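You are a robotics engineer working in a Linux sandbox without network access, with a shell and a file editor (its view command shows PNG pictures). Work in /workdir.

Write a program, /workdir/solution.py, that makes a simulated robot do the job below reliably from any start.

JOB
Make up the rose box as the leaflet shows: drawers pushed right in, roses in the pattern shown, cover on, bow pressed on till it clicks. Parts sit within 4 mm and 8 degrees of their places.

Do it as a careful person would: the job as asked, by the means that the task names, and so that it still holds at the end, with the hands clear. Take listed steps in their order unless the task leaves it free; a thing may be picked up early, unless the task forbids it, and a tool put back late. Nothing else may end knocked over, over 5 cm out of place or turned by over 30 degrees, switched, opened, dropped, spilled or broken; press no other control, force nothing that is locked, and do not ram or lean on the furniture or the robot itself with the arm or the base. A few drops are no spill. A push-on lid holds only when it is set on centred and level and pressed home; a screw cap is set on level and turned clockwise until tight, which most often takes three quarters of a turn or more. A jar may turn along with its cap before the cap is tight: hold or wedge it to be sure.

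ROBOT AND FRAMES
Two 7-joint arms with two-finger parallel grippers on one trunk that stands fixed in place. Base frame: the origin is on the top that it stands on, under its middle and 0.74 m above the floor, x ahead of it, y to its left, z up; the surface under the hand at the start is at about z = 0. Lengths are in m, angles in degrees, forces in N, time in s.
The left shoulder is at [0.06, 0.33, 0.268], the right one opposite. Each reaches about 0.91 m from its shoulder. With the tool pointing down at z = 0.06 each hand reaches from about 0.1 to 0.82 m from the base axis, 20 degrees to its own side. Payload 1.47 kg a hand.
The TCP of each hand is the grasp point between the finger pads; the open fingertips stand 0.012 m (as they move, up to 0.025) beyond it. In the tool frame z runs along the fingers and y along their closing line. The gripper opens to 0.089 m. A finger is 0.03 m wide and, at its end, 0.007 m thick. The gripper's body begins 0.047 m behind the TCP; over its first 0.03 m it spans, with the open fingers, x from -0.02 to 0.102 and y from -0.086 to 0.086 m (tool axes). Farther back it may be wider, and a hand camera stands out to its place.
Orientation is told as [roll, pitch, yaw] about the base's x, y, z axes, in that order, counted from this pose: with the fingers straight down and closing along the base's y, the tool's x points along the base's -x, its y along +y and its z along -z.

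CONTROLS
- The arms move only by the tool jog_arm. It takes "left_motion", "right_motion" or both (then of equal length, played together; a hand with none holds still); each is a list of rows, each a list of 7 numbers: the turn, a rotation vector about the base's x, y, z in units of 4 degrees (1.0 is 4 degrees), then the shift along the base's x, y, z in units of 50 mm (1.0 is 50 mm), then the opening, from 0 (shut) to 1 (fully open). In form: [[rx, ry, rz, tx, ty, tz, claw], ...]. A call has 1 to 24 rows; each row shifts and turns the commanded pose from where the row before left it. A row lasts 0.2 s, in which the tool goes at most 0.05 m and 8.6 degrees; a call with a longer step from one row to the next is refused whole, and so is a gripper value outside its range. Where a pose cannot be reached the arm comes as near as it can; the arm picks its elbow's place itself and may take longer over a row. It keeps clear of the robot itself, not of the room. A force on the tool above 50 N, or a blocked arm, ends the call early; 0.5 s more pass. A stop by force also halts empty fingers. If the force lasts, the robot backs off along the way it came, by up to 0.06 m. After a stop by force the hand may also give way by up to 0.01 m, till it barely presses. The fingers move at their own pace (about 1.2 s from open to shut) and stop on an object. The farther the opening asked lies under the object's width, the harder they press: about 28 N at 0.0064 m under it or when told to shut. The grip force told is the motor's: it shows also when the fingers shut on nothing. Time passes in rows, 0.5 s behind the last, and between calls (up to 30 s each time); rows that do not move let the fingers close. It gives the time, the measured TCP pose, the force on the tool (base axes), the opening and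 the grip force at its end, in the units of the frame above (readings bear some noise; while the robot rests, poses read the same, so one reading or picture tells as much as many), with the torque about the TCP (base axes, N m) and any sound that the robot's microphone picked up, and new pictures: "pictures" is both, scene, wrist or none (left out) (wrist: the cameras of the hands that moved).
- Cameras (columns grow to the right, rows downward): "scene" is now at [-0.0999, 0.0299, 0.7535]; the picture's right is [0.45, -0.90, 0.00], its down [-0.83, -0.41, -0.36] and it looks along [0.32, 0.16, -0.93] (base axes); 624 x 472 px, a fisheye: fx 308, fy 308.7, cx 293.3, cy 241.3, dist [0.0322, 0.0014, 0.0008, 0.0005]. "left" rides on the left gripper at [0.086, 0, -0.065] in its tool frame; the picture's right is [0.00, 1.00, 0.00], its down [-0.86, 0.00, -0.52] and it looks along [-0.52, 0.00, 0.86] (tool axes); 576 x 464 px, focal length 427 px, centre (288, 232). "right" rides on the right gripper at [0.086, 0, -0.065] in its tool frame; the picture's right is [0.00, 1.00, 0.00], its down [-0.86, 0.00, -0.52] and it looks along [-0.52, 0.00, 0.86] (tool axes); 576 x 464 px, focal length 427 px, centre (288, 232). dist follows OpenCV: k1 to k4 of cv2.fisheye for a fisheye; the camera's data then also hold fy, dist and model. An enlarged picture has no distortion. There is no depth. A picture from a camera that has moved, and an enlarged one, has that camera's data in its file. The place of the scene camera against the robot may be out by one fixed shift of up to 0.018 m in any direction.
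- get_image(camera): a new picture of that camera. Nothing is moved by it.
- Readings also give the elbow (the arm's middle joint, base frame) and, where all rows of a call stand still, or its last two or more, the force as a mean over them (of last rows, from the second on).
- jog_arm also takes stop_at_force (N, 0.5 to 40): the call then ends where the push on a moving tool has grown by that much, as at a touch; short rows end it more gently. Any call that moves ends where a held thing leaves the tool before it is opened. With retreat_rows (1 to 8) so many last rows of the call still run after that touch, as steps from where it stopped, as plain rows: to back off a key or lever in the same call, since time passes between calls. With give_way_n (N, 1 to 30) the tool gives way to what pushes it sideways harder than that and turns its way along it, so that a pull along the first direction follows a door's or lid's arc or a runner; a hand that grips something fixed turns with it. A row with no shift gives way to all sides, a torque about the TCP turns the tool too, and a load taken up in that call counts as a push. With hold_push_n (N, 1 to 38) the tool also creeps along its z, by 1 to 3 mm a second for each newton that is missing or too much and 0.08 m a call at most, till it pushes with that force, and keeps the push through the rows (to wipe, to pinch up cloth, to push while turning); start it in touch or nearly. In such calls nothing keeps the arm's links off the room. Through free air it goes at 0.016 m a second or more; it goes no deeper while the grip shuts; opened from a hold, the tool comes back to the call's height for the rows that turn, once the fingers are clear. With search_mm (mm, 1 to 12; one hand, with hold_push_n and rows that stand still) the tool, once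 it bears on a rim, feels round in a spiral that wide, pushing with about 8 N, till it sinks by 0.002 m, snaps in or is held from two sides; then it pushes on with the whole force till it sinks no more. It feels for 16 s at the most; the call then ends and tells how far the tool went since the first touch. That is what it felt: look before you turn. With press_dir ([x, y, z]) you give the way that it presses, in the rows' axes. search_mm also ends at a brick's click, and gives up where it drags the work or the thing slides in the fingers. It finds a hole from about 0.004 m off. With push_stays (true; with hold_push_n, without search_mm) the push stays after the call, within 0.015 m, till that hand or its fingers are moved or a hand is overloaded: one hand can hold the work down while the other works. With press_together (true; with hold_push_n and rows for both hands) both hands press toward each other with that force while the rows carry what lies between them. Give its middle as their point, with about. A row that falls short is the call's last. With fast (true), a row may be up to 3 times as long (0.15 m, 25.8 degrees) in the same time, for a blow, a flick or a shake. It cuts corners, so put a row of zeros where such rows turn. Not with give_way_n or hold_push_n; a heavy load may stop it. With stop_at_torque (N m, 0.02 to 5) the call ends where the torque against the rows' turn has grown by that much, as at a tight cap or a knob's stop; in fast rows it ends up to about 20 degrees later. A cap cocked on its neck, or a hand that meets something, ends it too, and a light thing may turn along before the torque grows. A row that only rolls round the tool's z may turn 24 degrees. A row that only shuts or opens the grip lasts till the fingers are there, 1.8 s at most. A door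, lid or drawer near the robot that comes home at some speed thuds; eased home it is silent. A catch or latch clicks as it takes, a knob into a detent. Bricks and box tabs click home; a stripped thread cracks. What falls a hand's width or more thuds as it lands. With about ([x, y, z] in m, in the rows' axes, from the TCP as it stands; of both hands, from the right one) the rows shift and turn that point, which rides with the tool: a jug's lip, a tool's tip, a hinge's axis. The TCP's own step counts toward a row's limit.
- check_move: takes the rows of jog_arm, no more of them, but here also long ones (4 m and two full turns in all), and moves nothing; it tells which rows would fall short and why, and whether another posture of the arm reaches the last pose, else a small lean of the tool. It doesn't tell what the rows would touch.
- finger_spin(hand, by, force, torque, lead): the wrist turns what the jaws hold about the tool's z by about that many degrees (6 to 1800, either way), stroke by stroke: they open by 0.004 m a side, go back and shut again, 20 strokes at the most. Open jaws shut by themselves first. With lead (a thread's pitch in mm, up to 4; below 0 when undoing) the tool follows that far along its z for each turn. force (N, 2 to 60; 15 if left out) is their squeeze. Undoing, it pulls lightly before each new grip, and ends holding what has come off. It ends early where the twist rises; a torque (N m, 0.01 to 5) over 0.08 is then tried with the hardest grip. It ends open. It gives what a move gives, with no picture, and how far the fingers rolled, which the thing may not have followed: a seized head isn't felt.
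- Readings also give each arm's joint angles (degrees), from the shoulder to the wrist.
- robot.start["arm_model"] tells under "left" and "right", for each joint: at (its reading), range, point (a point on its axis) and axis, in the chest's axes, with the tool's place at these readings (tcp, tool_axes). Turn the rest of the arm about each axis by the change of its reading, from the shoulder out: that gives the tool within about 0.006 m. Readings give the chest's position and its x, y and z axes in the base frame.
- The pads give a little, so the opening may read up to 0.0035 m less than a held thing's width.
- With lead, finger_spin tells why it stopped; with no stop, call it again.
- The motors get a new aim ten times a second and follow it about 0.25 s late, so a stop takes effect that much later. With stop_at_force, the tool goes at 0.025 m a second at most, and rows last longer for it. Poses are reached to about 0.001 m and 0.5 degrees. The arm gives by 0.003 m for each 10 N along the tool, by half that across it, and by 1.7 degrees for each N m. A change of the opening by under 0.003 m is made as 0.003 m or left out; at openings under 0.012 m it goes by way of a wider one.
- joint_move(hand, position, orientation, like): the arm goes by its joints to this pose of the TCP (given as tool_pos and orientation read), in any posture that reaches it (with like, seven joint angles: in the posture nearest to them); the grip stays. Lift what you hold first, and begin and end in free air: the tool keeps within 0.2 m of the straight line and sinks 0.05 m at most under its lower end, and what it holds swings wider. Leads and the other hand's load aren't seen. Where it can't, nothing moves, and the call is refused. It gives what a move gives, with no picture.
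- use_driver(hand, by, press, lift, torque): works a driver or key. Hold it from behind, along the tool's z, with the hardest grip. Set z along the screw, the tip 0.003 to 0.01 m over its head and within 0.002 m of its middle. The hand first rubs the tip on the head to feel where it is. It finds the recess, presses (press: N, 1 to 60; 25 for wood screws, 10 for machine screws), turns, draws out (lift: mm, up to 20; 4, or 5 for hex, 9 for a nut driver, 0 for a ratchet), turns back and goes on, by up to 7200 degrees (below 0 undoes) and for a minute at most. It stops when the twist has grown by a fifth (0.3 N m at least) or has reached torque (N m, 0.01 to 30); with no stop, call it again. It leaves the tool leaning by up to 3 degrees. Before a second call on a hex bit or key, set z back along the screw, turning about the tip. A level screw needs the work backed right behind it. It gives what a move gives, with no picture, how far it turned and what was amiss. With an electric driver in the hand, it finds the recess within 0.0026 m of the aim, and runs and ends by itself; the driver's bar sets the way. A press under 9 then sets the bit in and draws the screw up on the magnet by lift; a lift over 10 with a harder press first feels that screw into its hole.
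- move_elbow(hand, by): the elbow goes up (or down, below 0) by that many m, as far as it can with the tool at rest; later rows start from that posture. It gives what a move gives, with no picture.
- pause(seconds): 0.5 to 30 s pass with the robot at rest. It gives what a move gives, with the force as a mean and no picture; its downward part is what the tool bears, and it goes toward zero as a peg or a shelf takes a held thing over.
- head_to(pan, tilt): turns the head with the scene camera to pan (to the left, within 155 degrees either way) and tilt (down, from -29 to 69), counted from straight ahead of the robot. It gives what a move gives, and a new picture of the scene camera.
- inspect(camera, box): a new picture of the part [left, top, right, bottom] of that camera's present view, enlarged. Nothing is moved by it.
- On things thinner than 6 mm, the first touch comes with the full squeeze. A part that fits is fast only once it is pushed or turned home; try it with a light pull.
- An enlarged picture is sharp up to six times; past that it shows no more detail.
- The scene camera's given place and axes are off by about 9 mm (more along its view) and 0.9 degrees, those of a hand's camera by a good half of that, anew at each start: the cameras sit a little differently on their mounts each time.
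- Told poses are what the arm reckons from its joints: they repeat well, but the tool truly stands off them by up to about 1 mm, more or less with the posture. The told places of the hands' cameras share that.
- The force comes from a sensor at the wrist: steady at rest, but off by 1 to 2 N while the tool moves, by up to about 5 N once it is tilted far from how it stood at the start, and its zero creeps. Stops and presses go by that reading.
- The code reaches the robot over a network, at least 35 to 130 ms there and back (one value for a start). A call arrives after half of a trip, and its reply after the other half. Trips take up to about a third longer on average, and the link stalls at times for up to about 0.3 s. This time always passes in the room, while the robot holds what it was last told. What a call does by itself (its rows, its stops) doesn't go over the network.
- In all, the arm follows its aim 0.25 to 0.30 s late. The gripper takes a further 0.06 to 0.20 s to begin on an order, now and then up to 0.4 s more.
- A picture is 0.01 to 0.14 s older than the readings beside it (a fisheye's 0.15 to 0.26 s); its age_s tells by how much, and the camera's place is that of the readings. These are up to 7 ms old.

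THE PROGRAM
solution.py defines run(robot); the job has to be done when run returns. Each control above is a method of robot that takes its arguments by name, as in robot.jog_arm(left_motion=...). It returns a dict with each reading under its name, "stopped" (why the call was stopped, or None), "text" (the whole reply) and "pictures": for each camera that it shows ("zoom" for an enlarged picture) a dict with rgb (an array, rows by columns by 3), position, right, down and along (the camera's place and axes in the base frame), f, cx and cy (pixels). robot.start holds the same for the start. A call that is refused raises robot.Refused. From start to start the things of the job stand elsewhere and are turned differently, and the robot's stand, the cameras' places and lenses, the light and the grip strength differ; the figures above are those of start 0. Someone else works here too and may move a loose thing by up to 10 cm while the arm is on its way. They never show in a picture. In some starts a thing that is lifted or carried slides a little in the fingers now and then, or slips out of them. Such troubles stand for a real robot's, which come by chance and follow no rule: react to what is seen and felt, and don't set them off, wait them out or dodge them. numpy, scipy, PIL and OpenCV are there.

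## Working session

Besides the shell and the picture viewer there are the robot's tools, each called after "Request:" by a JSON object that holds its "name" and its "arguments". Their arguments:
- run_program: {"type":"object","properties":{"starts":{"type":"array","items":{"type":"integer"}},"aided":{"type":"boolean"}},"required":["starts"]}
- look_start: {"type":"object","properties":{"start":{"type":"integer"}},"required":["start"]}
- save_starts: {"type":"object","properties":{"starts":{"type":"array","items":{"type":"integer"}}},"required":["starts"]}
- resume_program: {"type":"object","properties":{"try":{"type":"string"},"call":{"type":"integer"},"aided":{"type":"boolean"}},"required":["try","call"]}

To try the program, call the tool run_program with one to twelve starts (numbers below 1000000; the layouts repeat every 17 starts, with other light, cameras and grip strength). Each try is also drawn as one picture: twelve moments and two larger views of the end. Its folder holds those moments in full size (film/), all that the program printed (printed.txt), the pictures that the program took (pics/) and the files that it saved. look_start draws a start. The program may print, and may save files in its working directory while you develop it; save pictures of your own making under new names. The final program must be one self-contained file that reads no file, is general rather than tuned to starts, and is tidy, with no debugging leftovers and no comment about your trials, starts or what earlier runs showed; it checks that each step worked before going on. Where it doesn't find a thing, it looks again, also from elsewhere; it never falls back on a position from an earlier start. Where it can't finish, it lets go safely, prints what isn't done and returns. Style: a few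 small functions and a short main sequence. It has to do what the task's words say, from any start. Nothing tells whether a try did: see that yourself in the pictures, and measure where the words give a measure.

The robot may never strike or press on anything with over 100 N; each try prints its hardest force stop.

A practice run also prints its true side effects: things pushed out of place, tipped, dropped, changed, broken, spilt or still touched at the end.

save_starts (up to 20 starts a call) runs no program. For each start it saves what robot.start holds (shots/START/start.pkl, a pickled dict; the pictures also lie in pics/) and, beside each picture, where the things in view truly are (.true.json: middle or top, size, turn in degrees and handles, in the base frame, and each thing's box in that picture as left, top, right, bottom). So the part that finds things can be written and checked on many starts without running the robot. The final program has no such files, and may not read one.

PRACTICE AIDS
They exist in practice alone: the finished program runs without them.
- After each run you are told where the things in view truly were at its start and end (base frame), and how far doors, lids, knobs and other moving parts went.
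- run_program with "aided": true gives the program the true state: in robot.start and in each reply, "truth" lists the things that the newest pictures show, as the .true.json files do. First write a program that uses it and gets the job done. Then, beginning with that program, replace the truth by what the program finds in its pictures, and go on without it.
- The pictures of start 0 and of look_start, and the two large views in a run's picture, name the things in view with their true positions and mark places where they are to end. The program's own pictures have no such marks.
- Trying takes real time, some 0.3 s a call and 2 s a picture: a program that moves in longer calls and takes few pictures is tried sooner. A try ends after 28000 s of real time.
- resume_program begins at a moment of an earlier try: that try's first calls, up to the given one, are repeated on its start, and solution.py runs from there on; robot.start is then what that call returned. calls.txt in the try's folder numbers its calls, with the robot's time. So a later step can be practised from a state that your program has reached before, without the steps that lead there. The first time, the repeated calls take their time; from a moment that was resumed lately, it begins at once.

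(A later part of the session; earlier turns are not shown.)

```bash
cd /workdir && cat src/50_fitting.py src/60_room.py
```

```text
# ---------------------------------------------------------------- fitting the parts

LANE, LET_GO = 0.107, 0.041  # how far out of its seat a drawer is set down, and let go


def seat_moves(arm, held, seat):
    """Moves that show the box to the hand's camera and then bring the held part to its seat."""
    box, moves = arm.table.box, []
    part, out = box.seat(seat), -box.axes[:, 1]
    for pos, axes in tool_poses(held, part):
        upright = tool_axes(heading(-axes[:, 0]))
        if part.kind == "drawer":
            sighting = aimed(upright, box.place([SEATS[seat][1][0], 0, FOAM_Z]), 0.3, 20)
            way = [pos + LANE * out + 0.08 * UP, pos + LANE * out, pos + LET_GO * out]
        elif part.is_rose:
            sighting, way = aimed(upright, box.place(HOLES[seat]), 0.21, 18), [pos + 0.04 * UP, pos]
        elif part.kind == "cover":
            sighting, way = aimed(axes, box.place([0, 0, FOAM_Z]), 0.3, 20), [pos + 0.07 * UP, pos]
        else:
            sighting, way = aimed(upright, part.pos + 0.02 * UP, 0.2, 14), [pos + 0.04 * UP, pos]
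        if lean(axes) < 47:
            moves.append(Move(arm, [sighting] + [(place, axes) for place in way], 0,
                              0.042 if part.is_rose else GRIPS[part.kind].wide, held))
    return moves


def look_at_box(table, arms, yaws=range(0, 360, 30)):
    return track_box(table, look(look_moves(arms, table.box.place([0, 0, FOAM_Z]), 0.25, yaws=yaws)))[0]


def check_box(arm, view):
    """The box as it is known, if a picture that is half hidden by a large part shows it still there."""
    box = arm.table.box
    seen = refine([view], Thing("veiled box", box.pos, box.axes) if arm.held.kind == "cover" else box, 0.12)
    off = norm(seen.place(HOLES) - box.place(HOLES)).mean()
    _say('check_box', round(off, 4), round(seen.score, 2))
    if off > (0.01 if arm.held.kind == "cover" else 0.006):
        arm.table.update(box, replace(box, pos=seen.pos, axes=seen.axes))
        raise Trouble("the box is not where it was")
    return box


def note_drawer(table, arms, seat, knob):
    """Looks at the box, and notes by how much a drawer whose knob ends at a point stands out of its seat."""
    box = look_at_box(table, arms)
    across, along, _ = box.seat(seat).local(knob) + [0, DRAWER_HALF[1] + KNOB, 0]
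    _say('drawer out', round(-along, 4), round(across, 4))
    box.ajar[seat] = -along
    if abs(across) > 0.015 or -along > 0.09:
        box.filled.remove(seat)
        del box.ajar[seat]
        raise Trouble("a drawer has missed its slot")


def fit_drawer(arm, seat, axes):
    """Slides the held drawer half way into its slot."""
    box = check_box(arm, arm.view())
    home, axes = tool_pose(arm.held, box.seat(seat))
    out = -box.axes[:, 1]
    arm.go(home + LANE * out + 0.08 * UP, axes)
    arm.feel(home + LANE * out - 0.012 * UP, axes)
    home = at_height(home, arm.pos[2] + 0.004) if abs(arm.pos[2] + 0.004 - home[2]) < 0.007 else None
    if home is None:
        raise Trouble("the drawer does not come down on the table")
    arm.go(home + LANE * out, axes)
    if arm.feel(home + LET_GO * out, axes, force=8):
        arm.feel(home + LANE * out, axes, force=8)
        raise Trouble("the drawer jams")
    box.filled.add(seat)
    box.ajar[seat] = LET_GO
    drawer = arm.release(0.067)
    arm.go(arm.pos + 0.11 * UP, step=0.015)
    arm.set_gap(FULL_GAP)
    note_drawer(arm.table, [arm], seat, drawer.place([0, -DRAWER_HALF[1] - KNOB, 0]))


def push_moves(arms, box, seat):
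    """Moves that bring shut fingers down behind the knob of a drawer and push it home."""
    out = -box.axes[:, 1]
    end = at_height(box.seat(seat).place([0, -DRAWER_HALF[1] - KNOB - FINGER_HALF, 0]), 0.012)
    start = end + (box.ajar[seat] + 0.012) * out
    for arm, side, nod in product(arms, (90, -90), (0, 12, -12, 24, -24)):
        axes = tool_axes(box.yaw + side, nod)
        yield Move(arm, [(tip - 0.022 * axes[:, 2], axes) for tip in (start + 0.12 * UP, start, end)], 0.05 * abs(nod), 0)


def push_drawer(table, arms, seat):
    """Pushes a drawer by its knob until the box slides along with it."""
    for attempt in range(3):
        move = begin(push_moves(arms, table.box, seat))
        if not move:
            raise Trouble("there is no way to push a drawer in")
        arm, out, (above, axes), (start, _), (end, _) = move.arm, -table.box.axes[:, 1], *move.poses
        arm.set_gap(0)
        arm.go(start + 0.075 * UP, axes)
        if arm.feel(start, axes):
            raise Trouble("something stands behind a drawer")
        arm.feel(end - 0.006 * out, axes, force=10, step=0.004)
        knob = arm.pos + 0.022 * axes[:, 2] - FINGER_HALF * out
        arm.go(arm.pos + 0.015 * out, step=0.01)
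        arm.go(at_height(arm.pos, above[2]))
        arm.set_gap(FULL_GAP)
        note_drawer(table, [arm], seat, knob)
        if table.box.ajar[seat] < 0.0025 + 0.0005 * attempt:
            del table.box.ajar[seat]
            return
    raise Trouble("a drawer does not go right in")


def aim_rose(arm, tip, axes):
    """Notes where the held rose's stem ends, and gives the tool's axes, near these, that stand it upright."""
    stem = unit(arm.held.pos - tip)
    arm.held = replace(arm.held, pos=tip + HEAD_TO_TIP * stem, axes=turning(arm.held.axes[:, 2], stem) @ arm.held.axes)
    spin = Rotation.from_matrix(turning(axes @ stem, UP)).as_rotvec()
    return Rotation.from_rotvec(spin * ramp(np.degrees(norm(spin)), 3, 8)).as_matrix() @ axes


def plant_rose(arm, seat, axes):
    """Sticks the held rose into its hole; where its stem meets the foam, the height tells how to aim better."""
    table, sighting = arm.table, (arm.pos, arm.axes)
    view = arm.view()
    known = table.box
    box, holes = track_box(table, view)
    if norm(box.pos - known.pos) > 0.015:
        raise Trouble("the box has been moved")
    hole = at_height(holes.get(seat, box.place(HOLES[seat])), FOAM_Z)
    seen = find_stem_tip(view, arm.load)
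    tip = (seen - arm.pos) @ arm.axes if seen is not None else arm.held.place([0, 0, -HEAD_TO_TIP])
    _say('tip', (tip * 1000).round(1), (arm.held.place([0, 0, -HEAD_TO_TIP]) * 1000).round(1), seen is not None, seat in holes, len(holes), _held(arm))
    axes = aim_rose(arm, tip, axes)
    for offset in ((0, 0), (0, 0), (-3, 0), (3, 0), (0, 3), (0, -3)):
        above = hole - axes @ (tip + np.r_[offset, 0] / 1000)
        arm.go(above + 0.012 * UP, axes)
        arm.feel(above - (STEM + 0.004) * UP, axes)
        depth = above[2] - arm.pos[2]
        _say('depth', round(depth, 4), arm.readings[arm.side + '_ft_force'])
        if depth > 0.015:
            break
        ray = tip - CAMERA_PLACE
        tip = tip + ray * np.clip(depth - 0.001, -0.01, 0.01) / (axes @ ray)[2]
        arm.go(arm.pos + (0.01 + max(depth, 0)) * UP)
    else:
        raise Trouble("a rose does not find its hole")
    box.filled.add(seat)
    arm.release(0.042)
    arm.go(arm.pos + 0.04 * UP, step=0.01)
    arm.go(*sighting)
    foam = arm.view().sample("foam", square(box.seat(seat).pos, 5, 0.002)).mean()
    _say('planted', round(foam, 2))
    if foam > 0.4:
        box.filled.remove(seat)
        raise Trouble("a rose does not stand in its hole")


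def nest_cover(arm, goal, corner):
    """Lowers one corner of the held cover beside the foam, draws it against the foam, and lets the rest down."""
    signs = np.r_[corner, 0]
    point = signs * np.r_[FOAM_HALF, 0]

    def pose(out, height, tilt):
        axes = goal.axes @ turn("XY", -3.2 * tilt * signs[1], 2.5 * tilt * signs[0])
        place = goal.place(point + out * signs) + height * UP - axes @ point
        return tool_pose(arm.held, replace(goal, pos=place, axes=axes))

    for step in ((0.003, 0.014, 1), (0.003, 0.002, 1), (-0.004, 0.002, 1), (-0.003, 0.003, 0), (-0.003, -0.005, 0)):
        arm.feel(*pose(*step), force=5, step=0.004)
        _say('nest', step, (arm.pos - pose(*step)[0]).round(4))
    return goal.moved(-0.003 * goal.axes @ signs)


def put_cover(arm, seat, axes):
    """Puts the held cover on, and feels with the open fingers whether its top is as low as it should be."""
    view, grip = arm.view(), GRIPS["cover"]
    box = check_box(arm, view)
    guesses = [arm.load.turned(angle).moved(-sag * UP)
               for angle, sag in product(np.arange(-10, 10.1, 0.5), (-0.0015, 0, 0.0015, 0.003, 0.0045, 0.006))]
    seen = search([View(arm.camera, view.picture)], guesses, 0.001, 0.0012)[0]
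    _say('cover in hand', _err(seen), _err(arm.load), _held(arm))
    if seen.score > 0.06:
        arm.held = seen.seen_from(arm.pos, arm.axes)
    goal = max((box.seat(seat), box.seat(seat).turned(180)), key=lambda goal: goal.axes[:, 0] @ arm.load.axes[:, 0])
    arm.go(*tool_pose(arm.held, goal.moved(0.06 * UP)))
    for corner in ((1, 1), (-1, -1), (1, -1)):
        goal = nest_cover(arm, goal, corner)
        cover = arm.release(grip.wide)
        arm.feel(arm.pos - 0.016 * UP, force=5)
        top = arm.lowest()
        _say('cover top', round(top, 4))
        if top < goal.pos[2] + COVER_Z + 0.002:
            arm.table.update(box, box.moved(goal.pos - box.seat(seat).pos)).filled.add(seat)
            return arm.go(arm.pos + 0.09 * UP, step=0.015)
        arm.go(arm.pos + 0.004 * UP)
        arm.set_gap(grip.tight)
        arm.held = replace(cover, pos=at_height(cover.pos, top - COVER_Z)).seen_from(arm.pos, arm.axes)
        arm.feel(arm.pos + 0.015 * UP, force=10)
    raise Trouble("the cover does not go down")


def press_home(arm, **options):
    """Presses down harder and harder; tells whether something clicked."""
    for force in (20, 30, 38):
        arm.jog(rows=8, hold_push_n=force, press_dir=[0, 0, -1], **options)
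        _say('press', force, arm.pos, arm.readings[arm.side + '_ft_force'])
        if "snap" in arm.readings["text"] or "click" in arm.readings["text"]:
            return True
    return False


def put_bow(arm, seat, axes):
    """Feels the held bow onto the cover's peg and presses it till it clicks, with the shut fingers if need be."""
    box, view = arm.table.box, arm.view()
    peg = refine([view], Thing("peg", box.seat(COVER).pos), 0.02)
    seen = peg if peg.score > 0.5 else refine([view], box.seat(COVER), 0.02)
    shift = seen.pos - box.seat(COVER).pos
    _say('peg', shift.round(4), peg.score, _held(arm))
    if seen.score < 0.1 or norm(shift) > 0.01:
        raise Trouble("the box is not where it was")
    pos = box.seat(seat).pos + shift / 2 - axes @ arm.held.pos
    arm.go(pos + 0.03 * UP, axes)
    arm.feel(pos - 0.004 * UP, axes)
    _say('bow', (arm.pos - pos).round(4), arm.readings[arm.side + '_ft_force'])
    clicked = press_home(arm, search_mm=6)
    _say('bow', (arm.pos - pos).round(4), arm.readings[arm.side + '_ft_force'])
    if not clicked and arm.pos[2] > pos[2] + 0.01:
        raise Trouble("the bow does not find its peg")
    bow = arm.release(GRIPS["bow"].wide)
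    arm.go(arm.pos + 0.04 * UP, step=0.015)
    if not clicked:
        arm.set_gap(0)
        arm.go(at_height(bow.pos, arm.pos[2]), tool_axes(heading(-axes[:, 0])))
        clicked = arm.feel(arm.pos - 0.04 * UP) and press_home(arm)
    if not clicked:
        raise Trouble("the bow does not click")
    box.filled.add(seat)
    arm.go(arm.pos + 0.05 * UP, step=0.015)


FITTERS = {"drawer": fit_drawer, "cover": put_cover, "bow": put_bow, **dict.fromkeys(COLOURS, plant_rose)}


# ---------------------------------------------------------------- room for the drawers

def lanes(box):
    """The room that the drawers need in front of the empty slots."""
    return [Thing("lane", box.place([SEATS[seat][1][0], -BOX_HALF[1] - 0.064, 0]), box.axes)
            for seat in box.open_seats(STAGES["drawers"])]


def drag_moves(arms, box, shift):
    """Moves that set open fingers on the foam and slide the box along the table."""
    top = box.place([0, 0, FOAM_Z + finger_reach(FULL_GAP)])
    return [Move(arm, [(place, tool_axes(yaw)) for place in (top + 0.09 * UP, top, top + shift)])
            for arm, yaw in product(arms, range(0, 360, 30))]


def drag_box(table, arms, goal):
    """Slides the box to a place."""
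    for _ in range(3):
        box = look_at_box(table, arms)
        shift = goal - box.pos
        move = norm(shift) > 0.008 and begin(drag_moves(arms, box, shift), [box])
        if not move:
            return
        arm, (top, axes) = move.arm, move.poses[1]
        arm.set_gap(FULL_GAP)
        arm.go(top + 0.02 * UP, axes)
        if not arm.feel(top - 0.008 * UP) or arm.pos[2] > top[2] + 0.008:
            raise Trouble("the fingers miss the top of the box")
        arm.jog(rows=4, hold_push_n=10)
        arm.jog(arm.pos + shift * (1 + 0.004 / norm(shift)), step=0.006, hold_push_n=10)
        table.update(box, box.moved(shift))
        arm.go(at_height(arm.pos, top[2] + 0.09))


def clearings(table):
    """Shifts of the box, each with a cost and with the loose things that are then in the way; the cheapest first."""
    box, shifts = table.box, lattice((0.18, 0.18), 0.015)
    front = placed(np.vstack([lane.balls() for lane in lanes(box)]), shifts, np.eye(3))
    body = placed(box.balls()[::2], shifts[:, None] * np.linspace(0.25, 1, 4)[:, None], np.eye(3))
    body, moved = body.reshape(len(shifts), -1, 4), norm(shifts) > 0.001
    costs = 12 * norm(shifts) + 1.0 * moved
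    loose = [thing for thing in table.things if thing.kind in NAMES and table.floor(thing.pos) != RACK_Z]
    for balls, counts in ((front, True), (body, moved)):
        costs += np.where(counts & (table.free_room(balls, loose + [box]) < 0.002), np.inf, 0)
    blocks = np.zeros((len(shifts), len(loose)), bool)
    for i, thing in enumerate(loose):
        near = clearance(thing.balls(), box.solids()).min()
        blocks[:, i] = moved & (clearance(body, thing.solids()).min(1) < min(0.04 if thing.kind == "drawer" else 0.015, near))
        blocks[:, i] |= (thing.kind != "drawer") & (clearance(front, thing.solids()).min(1) < 0.012)
        costs += blocks[:, i] * {"cover": 3.0, "drawer": 1.5, "bow": 1.5}.get(thing.kind, 2.0)
    for i in np.argsort(costs)[:np.isfinite(costs).sum()]:
        yield costs[i], shifts[i], [thing for thing, blocking in zip(loose, blocks[i]) if blocking]


def drawer_cost(arm, shift, blockers):
    """What it costs an arm to fit the drawers once the box is shifted and some things are out of the way."""
    table, box = arm.table, arm.table.box
    drawers, moves = table.all("drawer"), []
    if norm(shift) > 0.001:
        moves.append(best_move(drag_moves([arm], box, shift), blockers + [box]))
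    shifted = table.update(box, box.moved(shift))
    for seat in box.open_seats(STAGES["drawers"]):
        options = [replace(move, cost=cost) for cost, held in holds(Thing("drawer", MIDDLE))
                   for move in seat_moves(arm, held, seat)]
        moves.append(all(moves) and best_move(options, blockers + drawers))
    table.update(shifted, box)
    far = sum(norm((drawer.pos - SHOULDER[arm.side])[:2]) > 0.72 for drawer in drawers)
    return sum(move.cost - 1 for move in moves) + 2 * far if all(moves) else np.inf


def make_room(bench):
    """Shifts the box, and takes things out of the way, so that the drawers can go in."""
    table, best, tried = bench.table, None, []
    table.reserved = []
    for cost, shift, blockers in clearings(table):
        if len(tried) > 30 or (best and best[0] < cost + 1):
            break
        if all(norm(shift - other) > 0.025 for other in tried):
            tried.append(shift)
            for arm in bench.free_arms:
                total = cost + drawer_cost(arm, shift, blockers)
                best = (total, shift, blockers, arm) if total < (best[0] if best else np.inf) else best
    if not best:
        raise Trouble("there is no room for the drawers to go in")
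    _, shift, blockers, worker = best
    _say('room', round(best[0], 1), shift.round(3), _fmt(blockers), worker.side, len(tried))
    box = table.box
    table.reserved = [box.moved(share * shift) for share in (0, 0.5, 1)] + lanes(box.moved(shift))
    for thing in sorted(blockers, key=lambda thing: thing.kind not in ("drawer", "bow")):
        lifting = worker.other in bench.free_arms and good_plan(plans([worker.other], thing, [thing], put_moves))
        if thing.is_rose and lifting or not set_aside(bench, thing, bench.free_arms):
            if not (lifting and take(lifting)):
                nudge(bench, thing)
    if norm(shift) > 0.001:
        bench.box_place = box.pos if bench.box_place is None else bench.box_place
        drag_box(table, [worker], box.pos + shift)


def restore_room(bench):
    """Slides the box back to where it stood, if the way is free."""
    table = bench.table
    table.reserved = []
    if bench.box_place is not None:
        shift = bench.box_place - table.box.pos
        way = placed(table.box.balls(), shift * np.linspace(0.25, 1, 4)[:, None], np.eye(3))
        free = np.cumprod(clearance(way, table.solids([table.box])).min(1) > 0.002).sum() / 4
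        if free * norm(shift) > 0.025:
            drag_box(table, bench.free_arms, table.box.pos + free * shift)
        bench.box_place = None
```

```bash
cd /workdir && cat src/90_main.py src/30_survey.py src/17_table.py
```

```text
# ---------------------------------------------------------------- the job

def seats_for(thing, seats):
    return [seat for seat in seats if SEATS[seat][0] == thing.kind]


def fit(arm, seats):
    """Fits the part that an arm holds into one of the seats; tells if the arm could get there."""
    for seat in seats_for(arm.held, seats):
        move = begin(seat_moves(arm, arm.held, seat))
        if move:
            FITTERS[arm.held.kind](arm, seat, move.poses[-1][1])
            return True
    return False


def fetch(bench, seats):
    """Takes a part for one of the seats, the most awkward first, or else moves one to a better place."""
    table = bench.table
    parts = [thing for thing in table.things if seats_for(thing, seats)]
    loose = [part for part in parts if table.floor(part.pos) != RACK_Z]
    awkward = [part for part in loose if part.tilt > 10
               and all(other.tilt > 10 or norm(other.pos - part.pos) > 0.14 for other in loose)]
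    parts.sort(key=lambda part: (part not in awkward, part not in loose, part.tilt > 10, norm(part.pos - table.box.pos)))
    if not parts:
        raise Trouble(f"no {NAMES[SEATS[seats[0]][0]]} is to be seen")
    for part in parts:
        plan = good_plan(plans(bench.free_arms, part, seats_for(part, seats), seat_moves))
        if plan and plan.cost > 7 and set_aside(bench, part, bench.free_arms, plan.cost):
            return
        if plan:
            _say('plan', _err(part), plan.arm.side, plan.goal, round(plan.cost, 1), round(lean(plan.held.axes * -1)))
            if part.kind in ("drawer", "cover"):
                look_at_box(table, [plan.arm])
            if take(plan) and not fit(plan.arm, [plan.goal]):
                unload(plan.arm)
            return
    if not any(set_aside(bench, part, bench.free_arms) for part in parts):
        nudge(bench, parts[0])


def complete(bench, seats):
    """Fills the seats of one stage."""
    for _ in range(3 * len(seats) + 2):
        for seat in list(bench.table.box.ajar):
            push_drawer(bench.table, bench.free_arms, seat)
        empty = bench.table.box.open_seats(seats)
        if not empty:
            return
        holding = [arm for arm in bench.arms if arm.held]
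        if not any(fit(arm, empty) for arm in holding):
            for arm in holding:
                if seats_for(arm.held, empty) or not bench.table.reserved:
                    unload(arm)
            fetch(bench, empty)
    raise Trouble("a part does not go to its seat")


def assemble(bench):
    if not bench.free_arms:
        unload(min(bench.arms, key=lambda arm: (arm.held.kind == "cover", arm.held.is_rose)))
    survey(bench)
    if lanes(bench.table.box):
        make_room(bench)
    complete(bench, STAGES["drawers"])
    restore_room(bench)
    for seats in STAGES.values():
        complete(bench, seats)


def back_off(bench):
    for arm in bench.arms:
        arm.rise(0.2)
        if not arm.held:
            arm.set_gap(FULL_GAP)


def leave(bench):
    """Puts down what the hands still hold, and takes them out of the way."""
    for step in [back_off] + [lambda _, arm=arm: arm.held and unload(arm) for arm in bench.arms] + [Bench.rest]:
        try:
            step(bench)
        except Trouble as trouble:
            print(f"While leaving: {trouble}.")


def run(robot):
    bench, setbacks = Bench(robot), Counter()
    while len(bench.filled) < len(SEATS) and setbacks[len(bench.filled)] < 5:
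        try:
            back_off(bench)
            assemble(bench)
        except Trouble as trouble:
            print(f"Looking again: {trouble}.")
            setbacks[len(bench.filled)] += 1
            bench.table.failed += [bench.table.move] if bench.table.move else []
    leave(bench)
    undone = [name for name, seats in STAGES.items() if not bench.filled.issuperset(seats)]
    print(f"Not done: {', '.join(undone)}." if undone else "The rose box is made up.")


# ---------------------------------------------------------------- looking over the table

class Bench:
    """The robot with its two arms and its scene camera, and what it knows of the table."""

    def __init__(self, robot):
        self.robot, self.table, self.camera = robot, Table(), Camera()
        readings = dict(robot.start)
        self.arms = [Arm(side, robot, readings, self.table) for side in ("right", "left")]
        self.arms[0].other, self.arms[1].other = self.arms[::-1]
        self.calibrated = False
        self.box_place = None  # where the box stood before it was shifted

    free_arms = property(lambda self: [arm for arm in self.arms if not arm.held])
    filled = property(lambda self: self.table.box.filled if self.table.box else set())

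    def rest(self):
        for arm in sorted(self.arms, key=lambda arm: arm.pos[2]):
            arm.choose_home()
            arm.rest()

    def scene(self):
        """The table from above, joined from three enlarged pictures of the scene camera."""
        picture = self.robot.head_to(pan=10, tilt=58)["pictures"]["scene"]
        view, tiles = View(Camera(), picture), []
        for y in (-0.28, 0.14, 0.58):
            ray = unit([0.36, y, 0] - view.eye) @ view.axes
            middle = view.centre + view.focal * np.arccos(ray[2]) * unit(ray[:2])
            box = np.r_[(middle - 145).clip(0), np.minimum(middle + 145, np.subtract(picture["rgb"].shape[1::-1], 1))]
            tiles.append(self.robot.inspect(camera="scene", box=box.astype(int).tolist())["pictures"]["zoom"])
        view = View(self.camera, flatten(tiles))
        hide_robot(view, self.arms)
        return view


def side_looks(arms, box, side):
    """Moves that show the box's top and its front (side 1) or its back (side -1)."""
    yaws = box.yaw + 90 * side + np.array([0, 15, -15, 30, -30])
    return look_moves(arms, box.place([0, -0.03 * side, 0.05]), 0.27, (52, 45), yaws)


def learn_box(bench):
    """Calibrates both hands' cameras on the holes of the box, and finds on which side its slots are."""
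    table, evidence = bench.table, 0.0
    for arm in bench.arms:
        sightings = []
        for side in (0, 1, -1, 2):
            box = table.box
            if side in (1, -1):
                view = look(side_looks([arm], box, side))
            elif len(sightings) < 3:
                yaws = heading(arm.axes[:, 0]) + np.arange(-120, 121, 30) if side else range(0, 360, 30)
                view = look(look_moves([arm], box.place([0, 0, FOAM_Z]), 0.25, (59, 50) if side else (88, 72), yaws))
            else:
                break
            box = view and refine([view], box, 0.12)
            holes = find_holes(view, box) if box else {}
            if len(holes) >= 6:
                sightings.append((view, list(holes), view.pixels(np.array(list(holes.values())))))
                box = table.update(table.box, calibrate(arm.camera, sightings, box))
            if box and box.score > 0.25:
                evidence += slot_evidence(view, box) - slot_evidence(view, box.turned(180))
    if evidence == 0:
        raise Trouble("the box and its slots are not to be seen")
    table.update(table.box, table.box.turned(0 if evidence > 0 else 180))
    bench.calibrated = True


def locate_box(bench, scene):
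    """Finds the box, and moves the scene camera's view to where the hands' cameras see it."""
    table = bench.table
    box = replace(table.box or Thing("box", MIDDLE), pos=MIDDLE)
    table.things = [refine([scene], find(scene, box, 0.6, range(-90, 90, 3))[0])]
    rough = table.box
    table.things += find(scene, Thing("leaflet", MIDDLE), 0.6, range(-20, 21, 4))
    if not bench.calibrated:
        table.find_walls(scene)
        bench.rest()
        learn_box(bench)
    else:
        box, holes = track_box(table, look(look_moves(bench.arms, rough.place([0, 0, FOAM_Z]), 0.28)))
        box.filled.difference_update(holes)
    scene.camera.mount[3:6] += (table.box.pos - rough.pos) @ scene.told_axes
    table.things[1:] = find(scene, Thing("leaflet", MIDDLE), 0.6, range(-20, 21, 4))


def track_box(table, view, least=0.15):
    """Follows the box in a hand's picture; gives it, with the holes that show empty."""
    box = view and refine([view], table.box, 0.12)
    if not box or box.score < least:
        raise Trouble("the box is not where it was")
    holes = find_holes(view, box)
    return table.update(table.box, fit_to_holes(box, holes) if holes else box), holes


def sweep(bench, views, most):
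    """Adds hands' pictures of those parts of the table that none of the views shows."""
    table = bench.table
    grid = table.grid + 0.03 * UP
    unseen = (clearance(np.insert(grid, 3, 0.015, -1), table.solids()) > 0) & (abs(grid[..., 0] - 0.28) < 0.3)
    unseen &= np.min([norm(grid[..., :2] - shoulder[:2]) for shoulder in SHOULDER.values()], axis=0) < 0.7
    unseen &= norm(grid - table.box.pos) < 0.62
    for view in views:
        unseen &= view.sample("seen", grid) < 0.5
    for _ in range(most):
        patches = ndimage.binary_opening(unseen, np.ones((7, 7)))
        if not patches.any():
            return
        spot = grid[patches][ndimage.gaussian_filter(patches * 1.0, 14)[patches].argmax()]
        view = look(move for distance in (0.38, 0.3) for move in look_moves(bench.arms, spot, distance, (80, 65)))
        unseen &= norm(grid - spot) > 0.06
        if view:
            views.append(view)
            unseen &= ndimage.minimum_filter(view.sample("seen", grid), 5) < 0.5


def guesses_in(view, kind, table):
    """Where things of a kind may be in a view of the table."""
    middle = at_height(view.onto(view.eye + view.axes[:, 2], 0), 0) if view.picture["along"][2] > -1 else MIDDLE
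    reach = 0.62 if middle is MIDDLE else 0.3
    if kind in COLOURS:
        return search([view], rose_poses(kind, middle, 0, 30), reach, 0.003, 7)
    if kind == "cover":
        pegs = search([view], [Thing("peg", middle)], reach, 0.002, 3)
        return [find(view, Thing(kind, at_height(peg.pos, 0)), 0.012, range(-90, 90, 2))[0] for peg in pegs]
    yaws = {"drawer": range(-180, 180, 10), "rack": range(-90, 90, 4), "bow": [0]}[kind]
    on_top = find(view, table.box.seat(BOW), 0.08, yaws) if kind == "bow" and COVER in table.box.filled else []
    return on_top + find(view, Thing(kind, middle), reach, yaws, 3)


def sight(table, views, thing):
    """A thing as some close views show it, or None if it isn't there."""
    if thing.is_rose:
        seen = refine_rose(views, thing, table.floor)
    elif thing.kind == "cover":
        peg = refine(views, Thing("peg", thing.pos))  # unless a lamp's glare hides it
        seen = refine(views, thing) if peg.score < 0.6 else refine(views, replace(thing, pos=peg.pos), 0.003)
    else:
        seen = refine(views, thing)
    return seen if seen.score > LEAST_SCORE[thing.kind] else None


def examine(bench, views, guess):
    """Checks a guess in hands' pictures from close by, and takes such pictures where they are lacking."""
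    middle = guess.pos if guess.is_rose else guess.pos + 0.03 * UP
    radius, distance = {"cover": (0.07, 0.3), "rack": (0.07, 0.32)}.get(guess.kind, (0.035, 0.25))
    close = [view for view in views if norm(view.eye - middle) < distance + 0.09 and view.shows(middle, radius)
             and unit(view.eye - middle)[2] > 0.78]
    for needed in range(1, 3 if guess.is_rose and bench.table.floor(middle) != RACK_Z else 2):
        if len(close) < needed:
            yaws = heading(close[0].eye - middle) + np.arange(-90, 91, 30) if close else range(0, 360, 30)
            view = look(look_moves(bench.arms, middle, distance, (62, 72) if close else (88, 72, 59), yaws))
            close += [view] * bool(view)
            views += [view] * bool(view)
        close.sort(key=lambda view: norm(view.eye - middle))
        guess = close and sight(bench.table, close[:needed], guess)
        if not guess:
            return None
    return guess


def gather(bench, views, kind, count, earlier):
    """Puts up to so many things of a kind on the table's list, trying the likeliest places first."""
    table = bench.table
    guesses = [guess for view in views for guess in guesses_in(view, kind, table)]
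    guesses += [replace(thing, score=LEAST_SCORE[kind]) for thing in earlier if thing.kind == kind]
    tried = []
    for guess in sorted(guesses, key=lambda guess: -guess.score):
        if len(table.all(kind)) >= count or len(tried) >= count + 3 or guess.score < 0.7 * LEAST_SCORE[kind]:
            break
        if is_new(table, guess) and all(norm(guess.pos - place) > 0.03 for place in tried):
            thing = examine(bench, views, guess)
            tried.append(guess.pos)
            if thing and is_new(table, thing):
                table.things.append(thing)


def is_new(table, thing):
    """Whether a thing could be at its place, given what is already known to be on the table."""
    kinds = COLOURS if thing.is_rose else [thing.kind]
    known = [other for other in table.things + table.box.contents() if other.kind in kinds]
    if any(norm((other.pos - thing.pos)[:2]) < 0.03 for other in known):
        return False
    leaflet = table.all("leaflet")[0].local(thing.pos)
    behind = leaflet[0] > 0.025 and abs(leaflet[1]) < 0.2
    return not behind and clearance(np.r_[thing.pos, 0], STAND + table.walls) > 0 and thing.pos[0] > -0.05


def wanted(bench):
    """How many things of each kind should be loose on the table."""
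    counts = Counter(["rack"] + [SEATS[number][0] for number in bench.table.box.open_seats(range(len(SEATS)))])
    counts.subtract(arm.held.kind for arm in bench.arms if arm.held)
    return {kind: counts[kind] for kind in ("rack", "cover", "drawer", "bow", "purple", "red", "white")}


def survey(bench):
    """Finds everything anew: first from above, then with the hands' cameras."""
    table, earlier, first = bench.table, bench.table.things, not bench.table.known.any()
    bench.rest()
    scene = bench.scene()
    locate_box(bench, scene)
    views, more = [scene], []
    sweep(bench, views, 4 * first)
    for thorough in (False, True):
        for kind, count in wanted(bench).items():
            if thorough and len(table.all(kind)) < count and not more:
                more = views[1:]
                sweep(bench, more, 10)
                views = [scene] + more
            if len(table.all(kind)) < count:
                gather(bench, views, kind, count, earlier)
    align(scene, table.things)
    if first:
        table.find_walls(scene)
    for view in views:
        table.map_clutter(view)


# ---------------------------------------------------------------- the table

class Table:
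    """What is known of the table: the job's things, the walls, and where anything else stands."""
    CELL = 0.005

    def __init__(self):
        self.things = []
        self.walls = [Block(np.array(way), (2, 2, 2)) for way in ((2.68, 0, 0), (0, 2 + LEAST_ROOM, 0))]  # until seen
        self.reserved = []  # room that has to stay free, as things
        self.move, self.failed = None, []  # the move that was begun last, and those that did not work out
        self.grid = square(np.array([0.38, 0.22, 0]), 164, self.CELL)
        self.known, self.clutter = np.zeros((2, *self.grid.shape[:2]), bool)
        self.to_clutter = self.to_unknown = np.ones(self.known.shape)

    box = property(lambda self: next(iter(self.all("box")), None))

    def all(self, *kinds):
        return [thing for thing in self.things if thing.kind in kinds]

    def update(self, old, new):
        self.things[self.things.index(old)] = new
        return new

    def solids(self, ignore=()):
        return STAND + self.walls + [solid for thing in self.things if thing not in ignore for solid in thing.solids()]

    def floor(self, point):
        """The height of what a thing at this place would lie on."""
        tops = [0.0]
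        for thing in self.all("box", "rack", "cover"):
            half = BODIES[thing.kind][0][1]
            if (abs(thing.local(point)[:2]) < np.add(half[:2], 0.005)).all():
                tops.append(thing.pos[2] + half[2])
        return max(tops)

    def find_walls(self, view):
        """A wall stands where the table's colour gives way to the wall's, behind or to a side."""
        self.walls = []
        wall = view.sample("wall", self.grid)
        xs, ys = self.grid[:, 0, 0], self.grid[0, :, 1]
        beside = wall[(xs > 0.4) & (xs < 0.7)].T
        for strips, places, way in ((wall, xs, (1, 0, 0)), (beside, ys, (0, 1, 0)), (beside[::-1], -ys[::-1], (0, -1, 0))):
            rises = ndimage.correlate1d(strips, np.repeat([-1, 1], 6) / 6, axis=0)
            rise = np.sort(rises, axis=1)[:, -40:].mean(1) * (places > (0.62 if way[0] else 0.42))
            if rise.max() > 0.45:
                self.walls.append(Block((2 + max(places[rise.argmax()] - 0.035, LEAST_ROOM)) * np.array(way), (2, 2, 2)))

    def map_clutter(self, view):
        """Notes what the view shows on the table besides the job's things, where that is not yet known."""
        view = view.without(self.things, 0.014)
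        fresh = (view.sample("seen", self.grid) > 0.99) & ~self.known
        marks = (view.sample("other", self.grid) > 0.5) & (clearance(np.insert(self.grid, 3, 0.02, -1), self.walls) > 0)
        self.known |= fresh
        self.clutter |= ndimage.binary_opening(ndimage.binary_closing(marks & fresh, np.ones((3, 3))), np.ones((3, 3)))
        for thing in self.things:
            self.known |= clearance(np.insert(self.grid + thing.pos[2] * UP, 3, 0.018, -1), thing.solids()) < 0
        self.to_clutter = ndimage.distance_transform_edt(~self.clutter) * self.CELL
        unknown = ndimage.binary_opening(~self.known, np.ones((5, 5))) | (self.grid[..., 0] < -0.03)
        self.to_unknown = ndimage.distance_transform_edt(~unknown) * self.CELL

    def room(self, balls, distances):
        cells = np.moveaxis((balls[..., :2] - self.grid[0, 0, :2]) / self.CELL, -1, 0)
        return ndimage.map_coordinates(distances, cells, order=1, mode="nearest") - balls[..., 3]

    def clutter_cost(self, balls):
        """A cost for coming low over other things, whose height is not known."""
        depth = (0.005 - self.room(balls, self.to_clutter)).clip(0)
        return min(6.0, 60 * (depth * ramp(balls[:, 2] - balls[:, 3], 0.15, 0.06)).sum())

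    def free_room(self, balls, ignore=()):
        """How much bare table there is round each of some rows of balls; what wasn't seen counts in part."""
        solids = self.solids(ignore) + [solid for thing in self.reserved for solid in thing.solids()]
        return np.min([clearance(balls, solids), self.room(balls, self.to_clutter),
                       (self.room(balls, self.to_unknown) + 0.01).clip(0.005)], axis=(0, -1))
```

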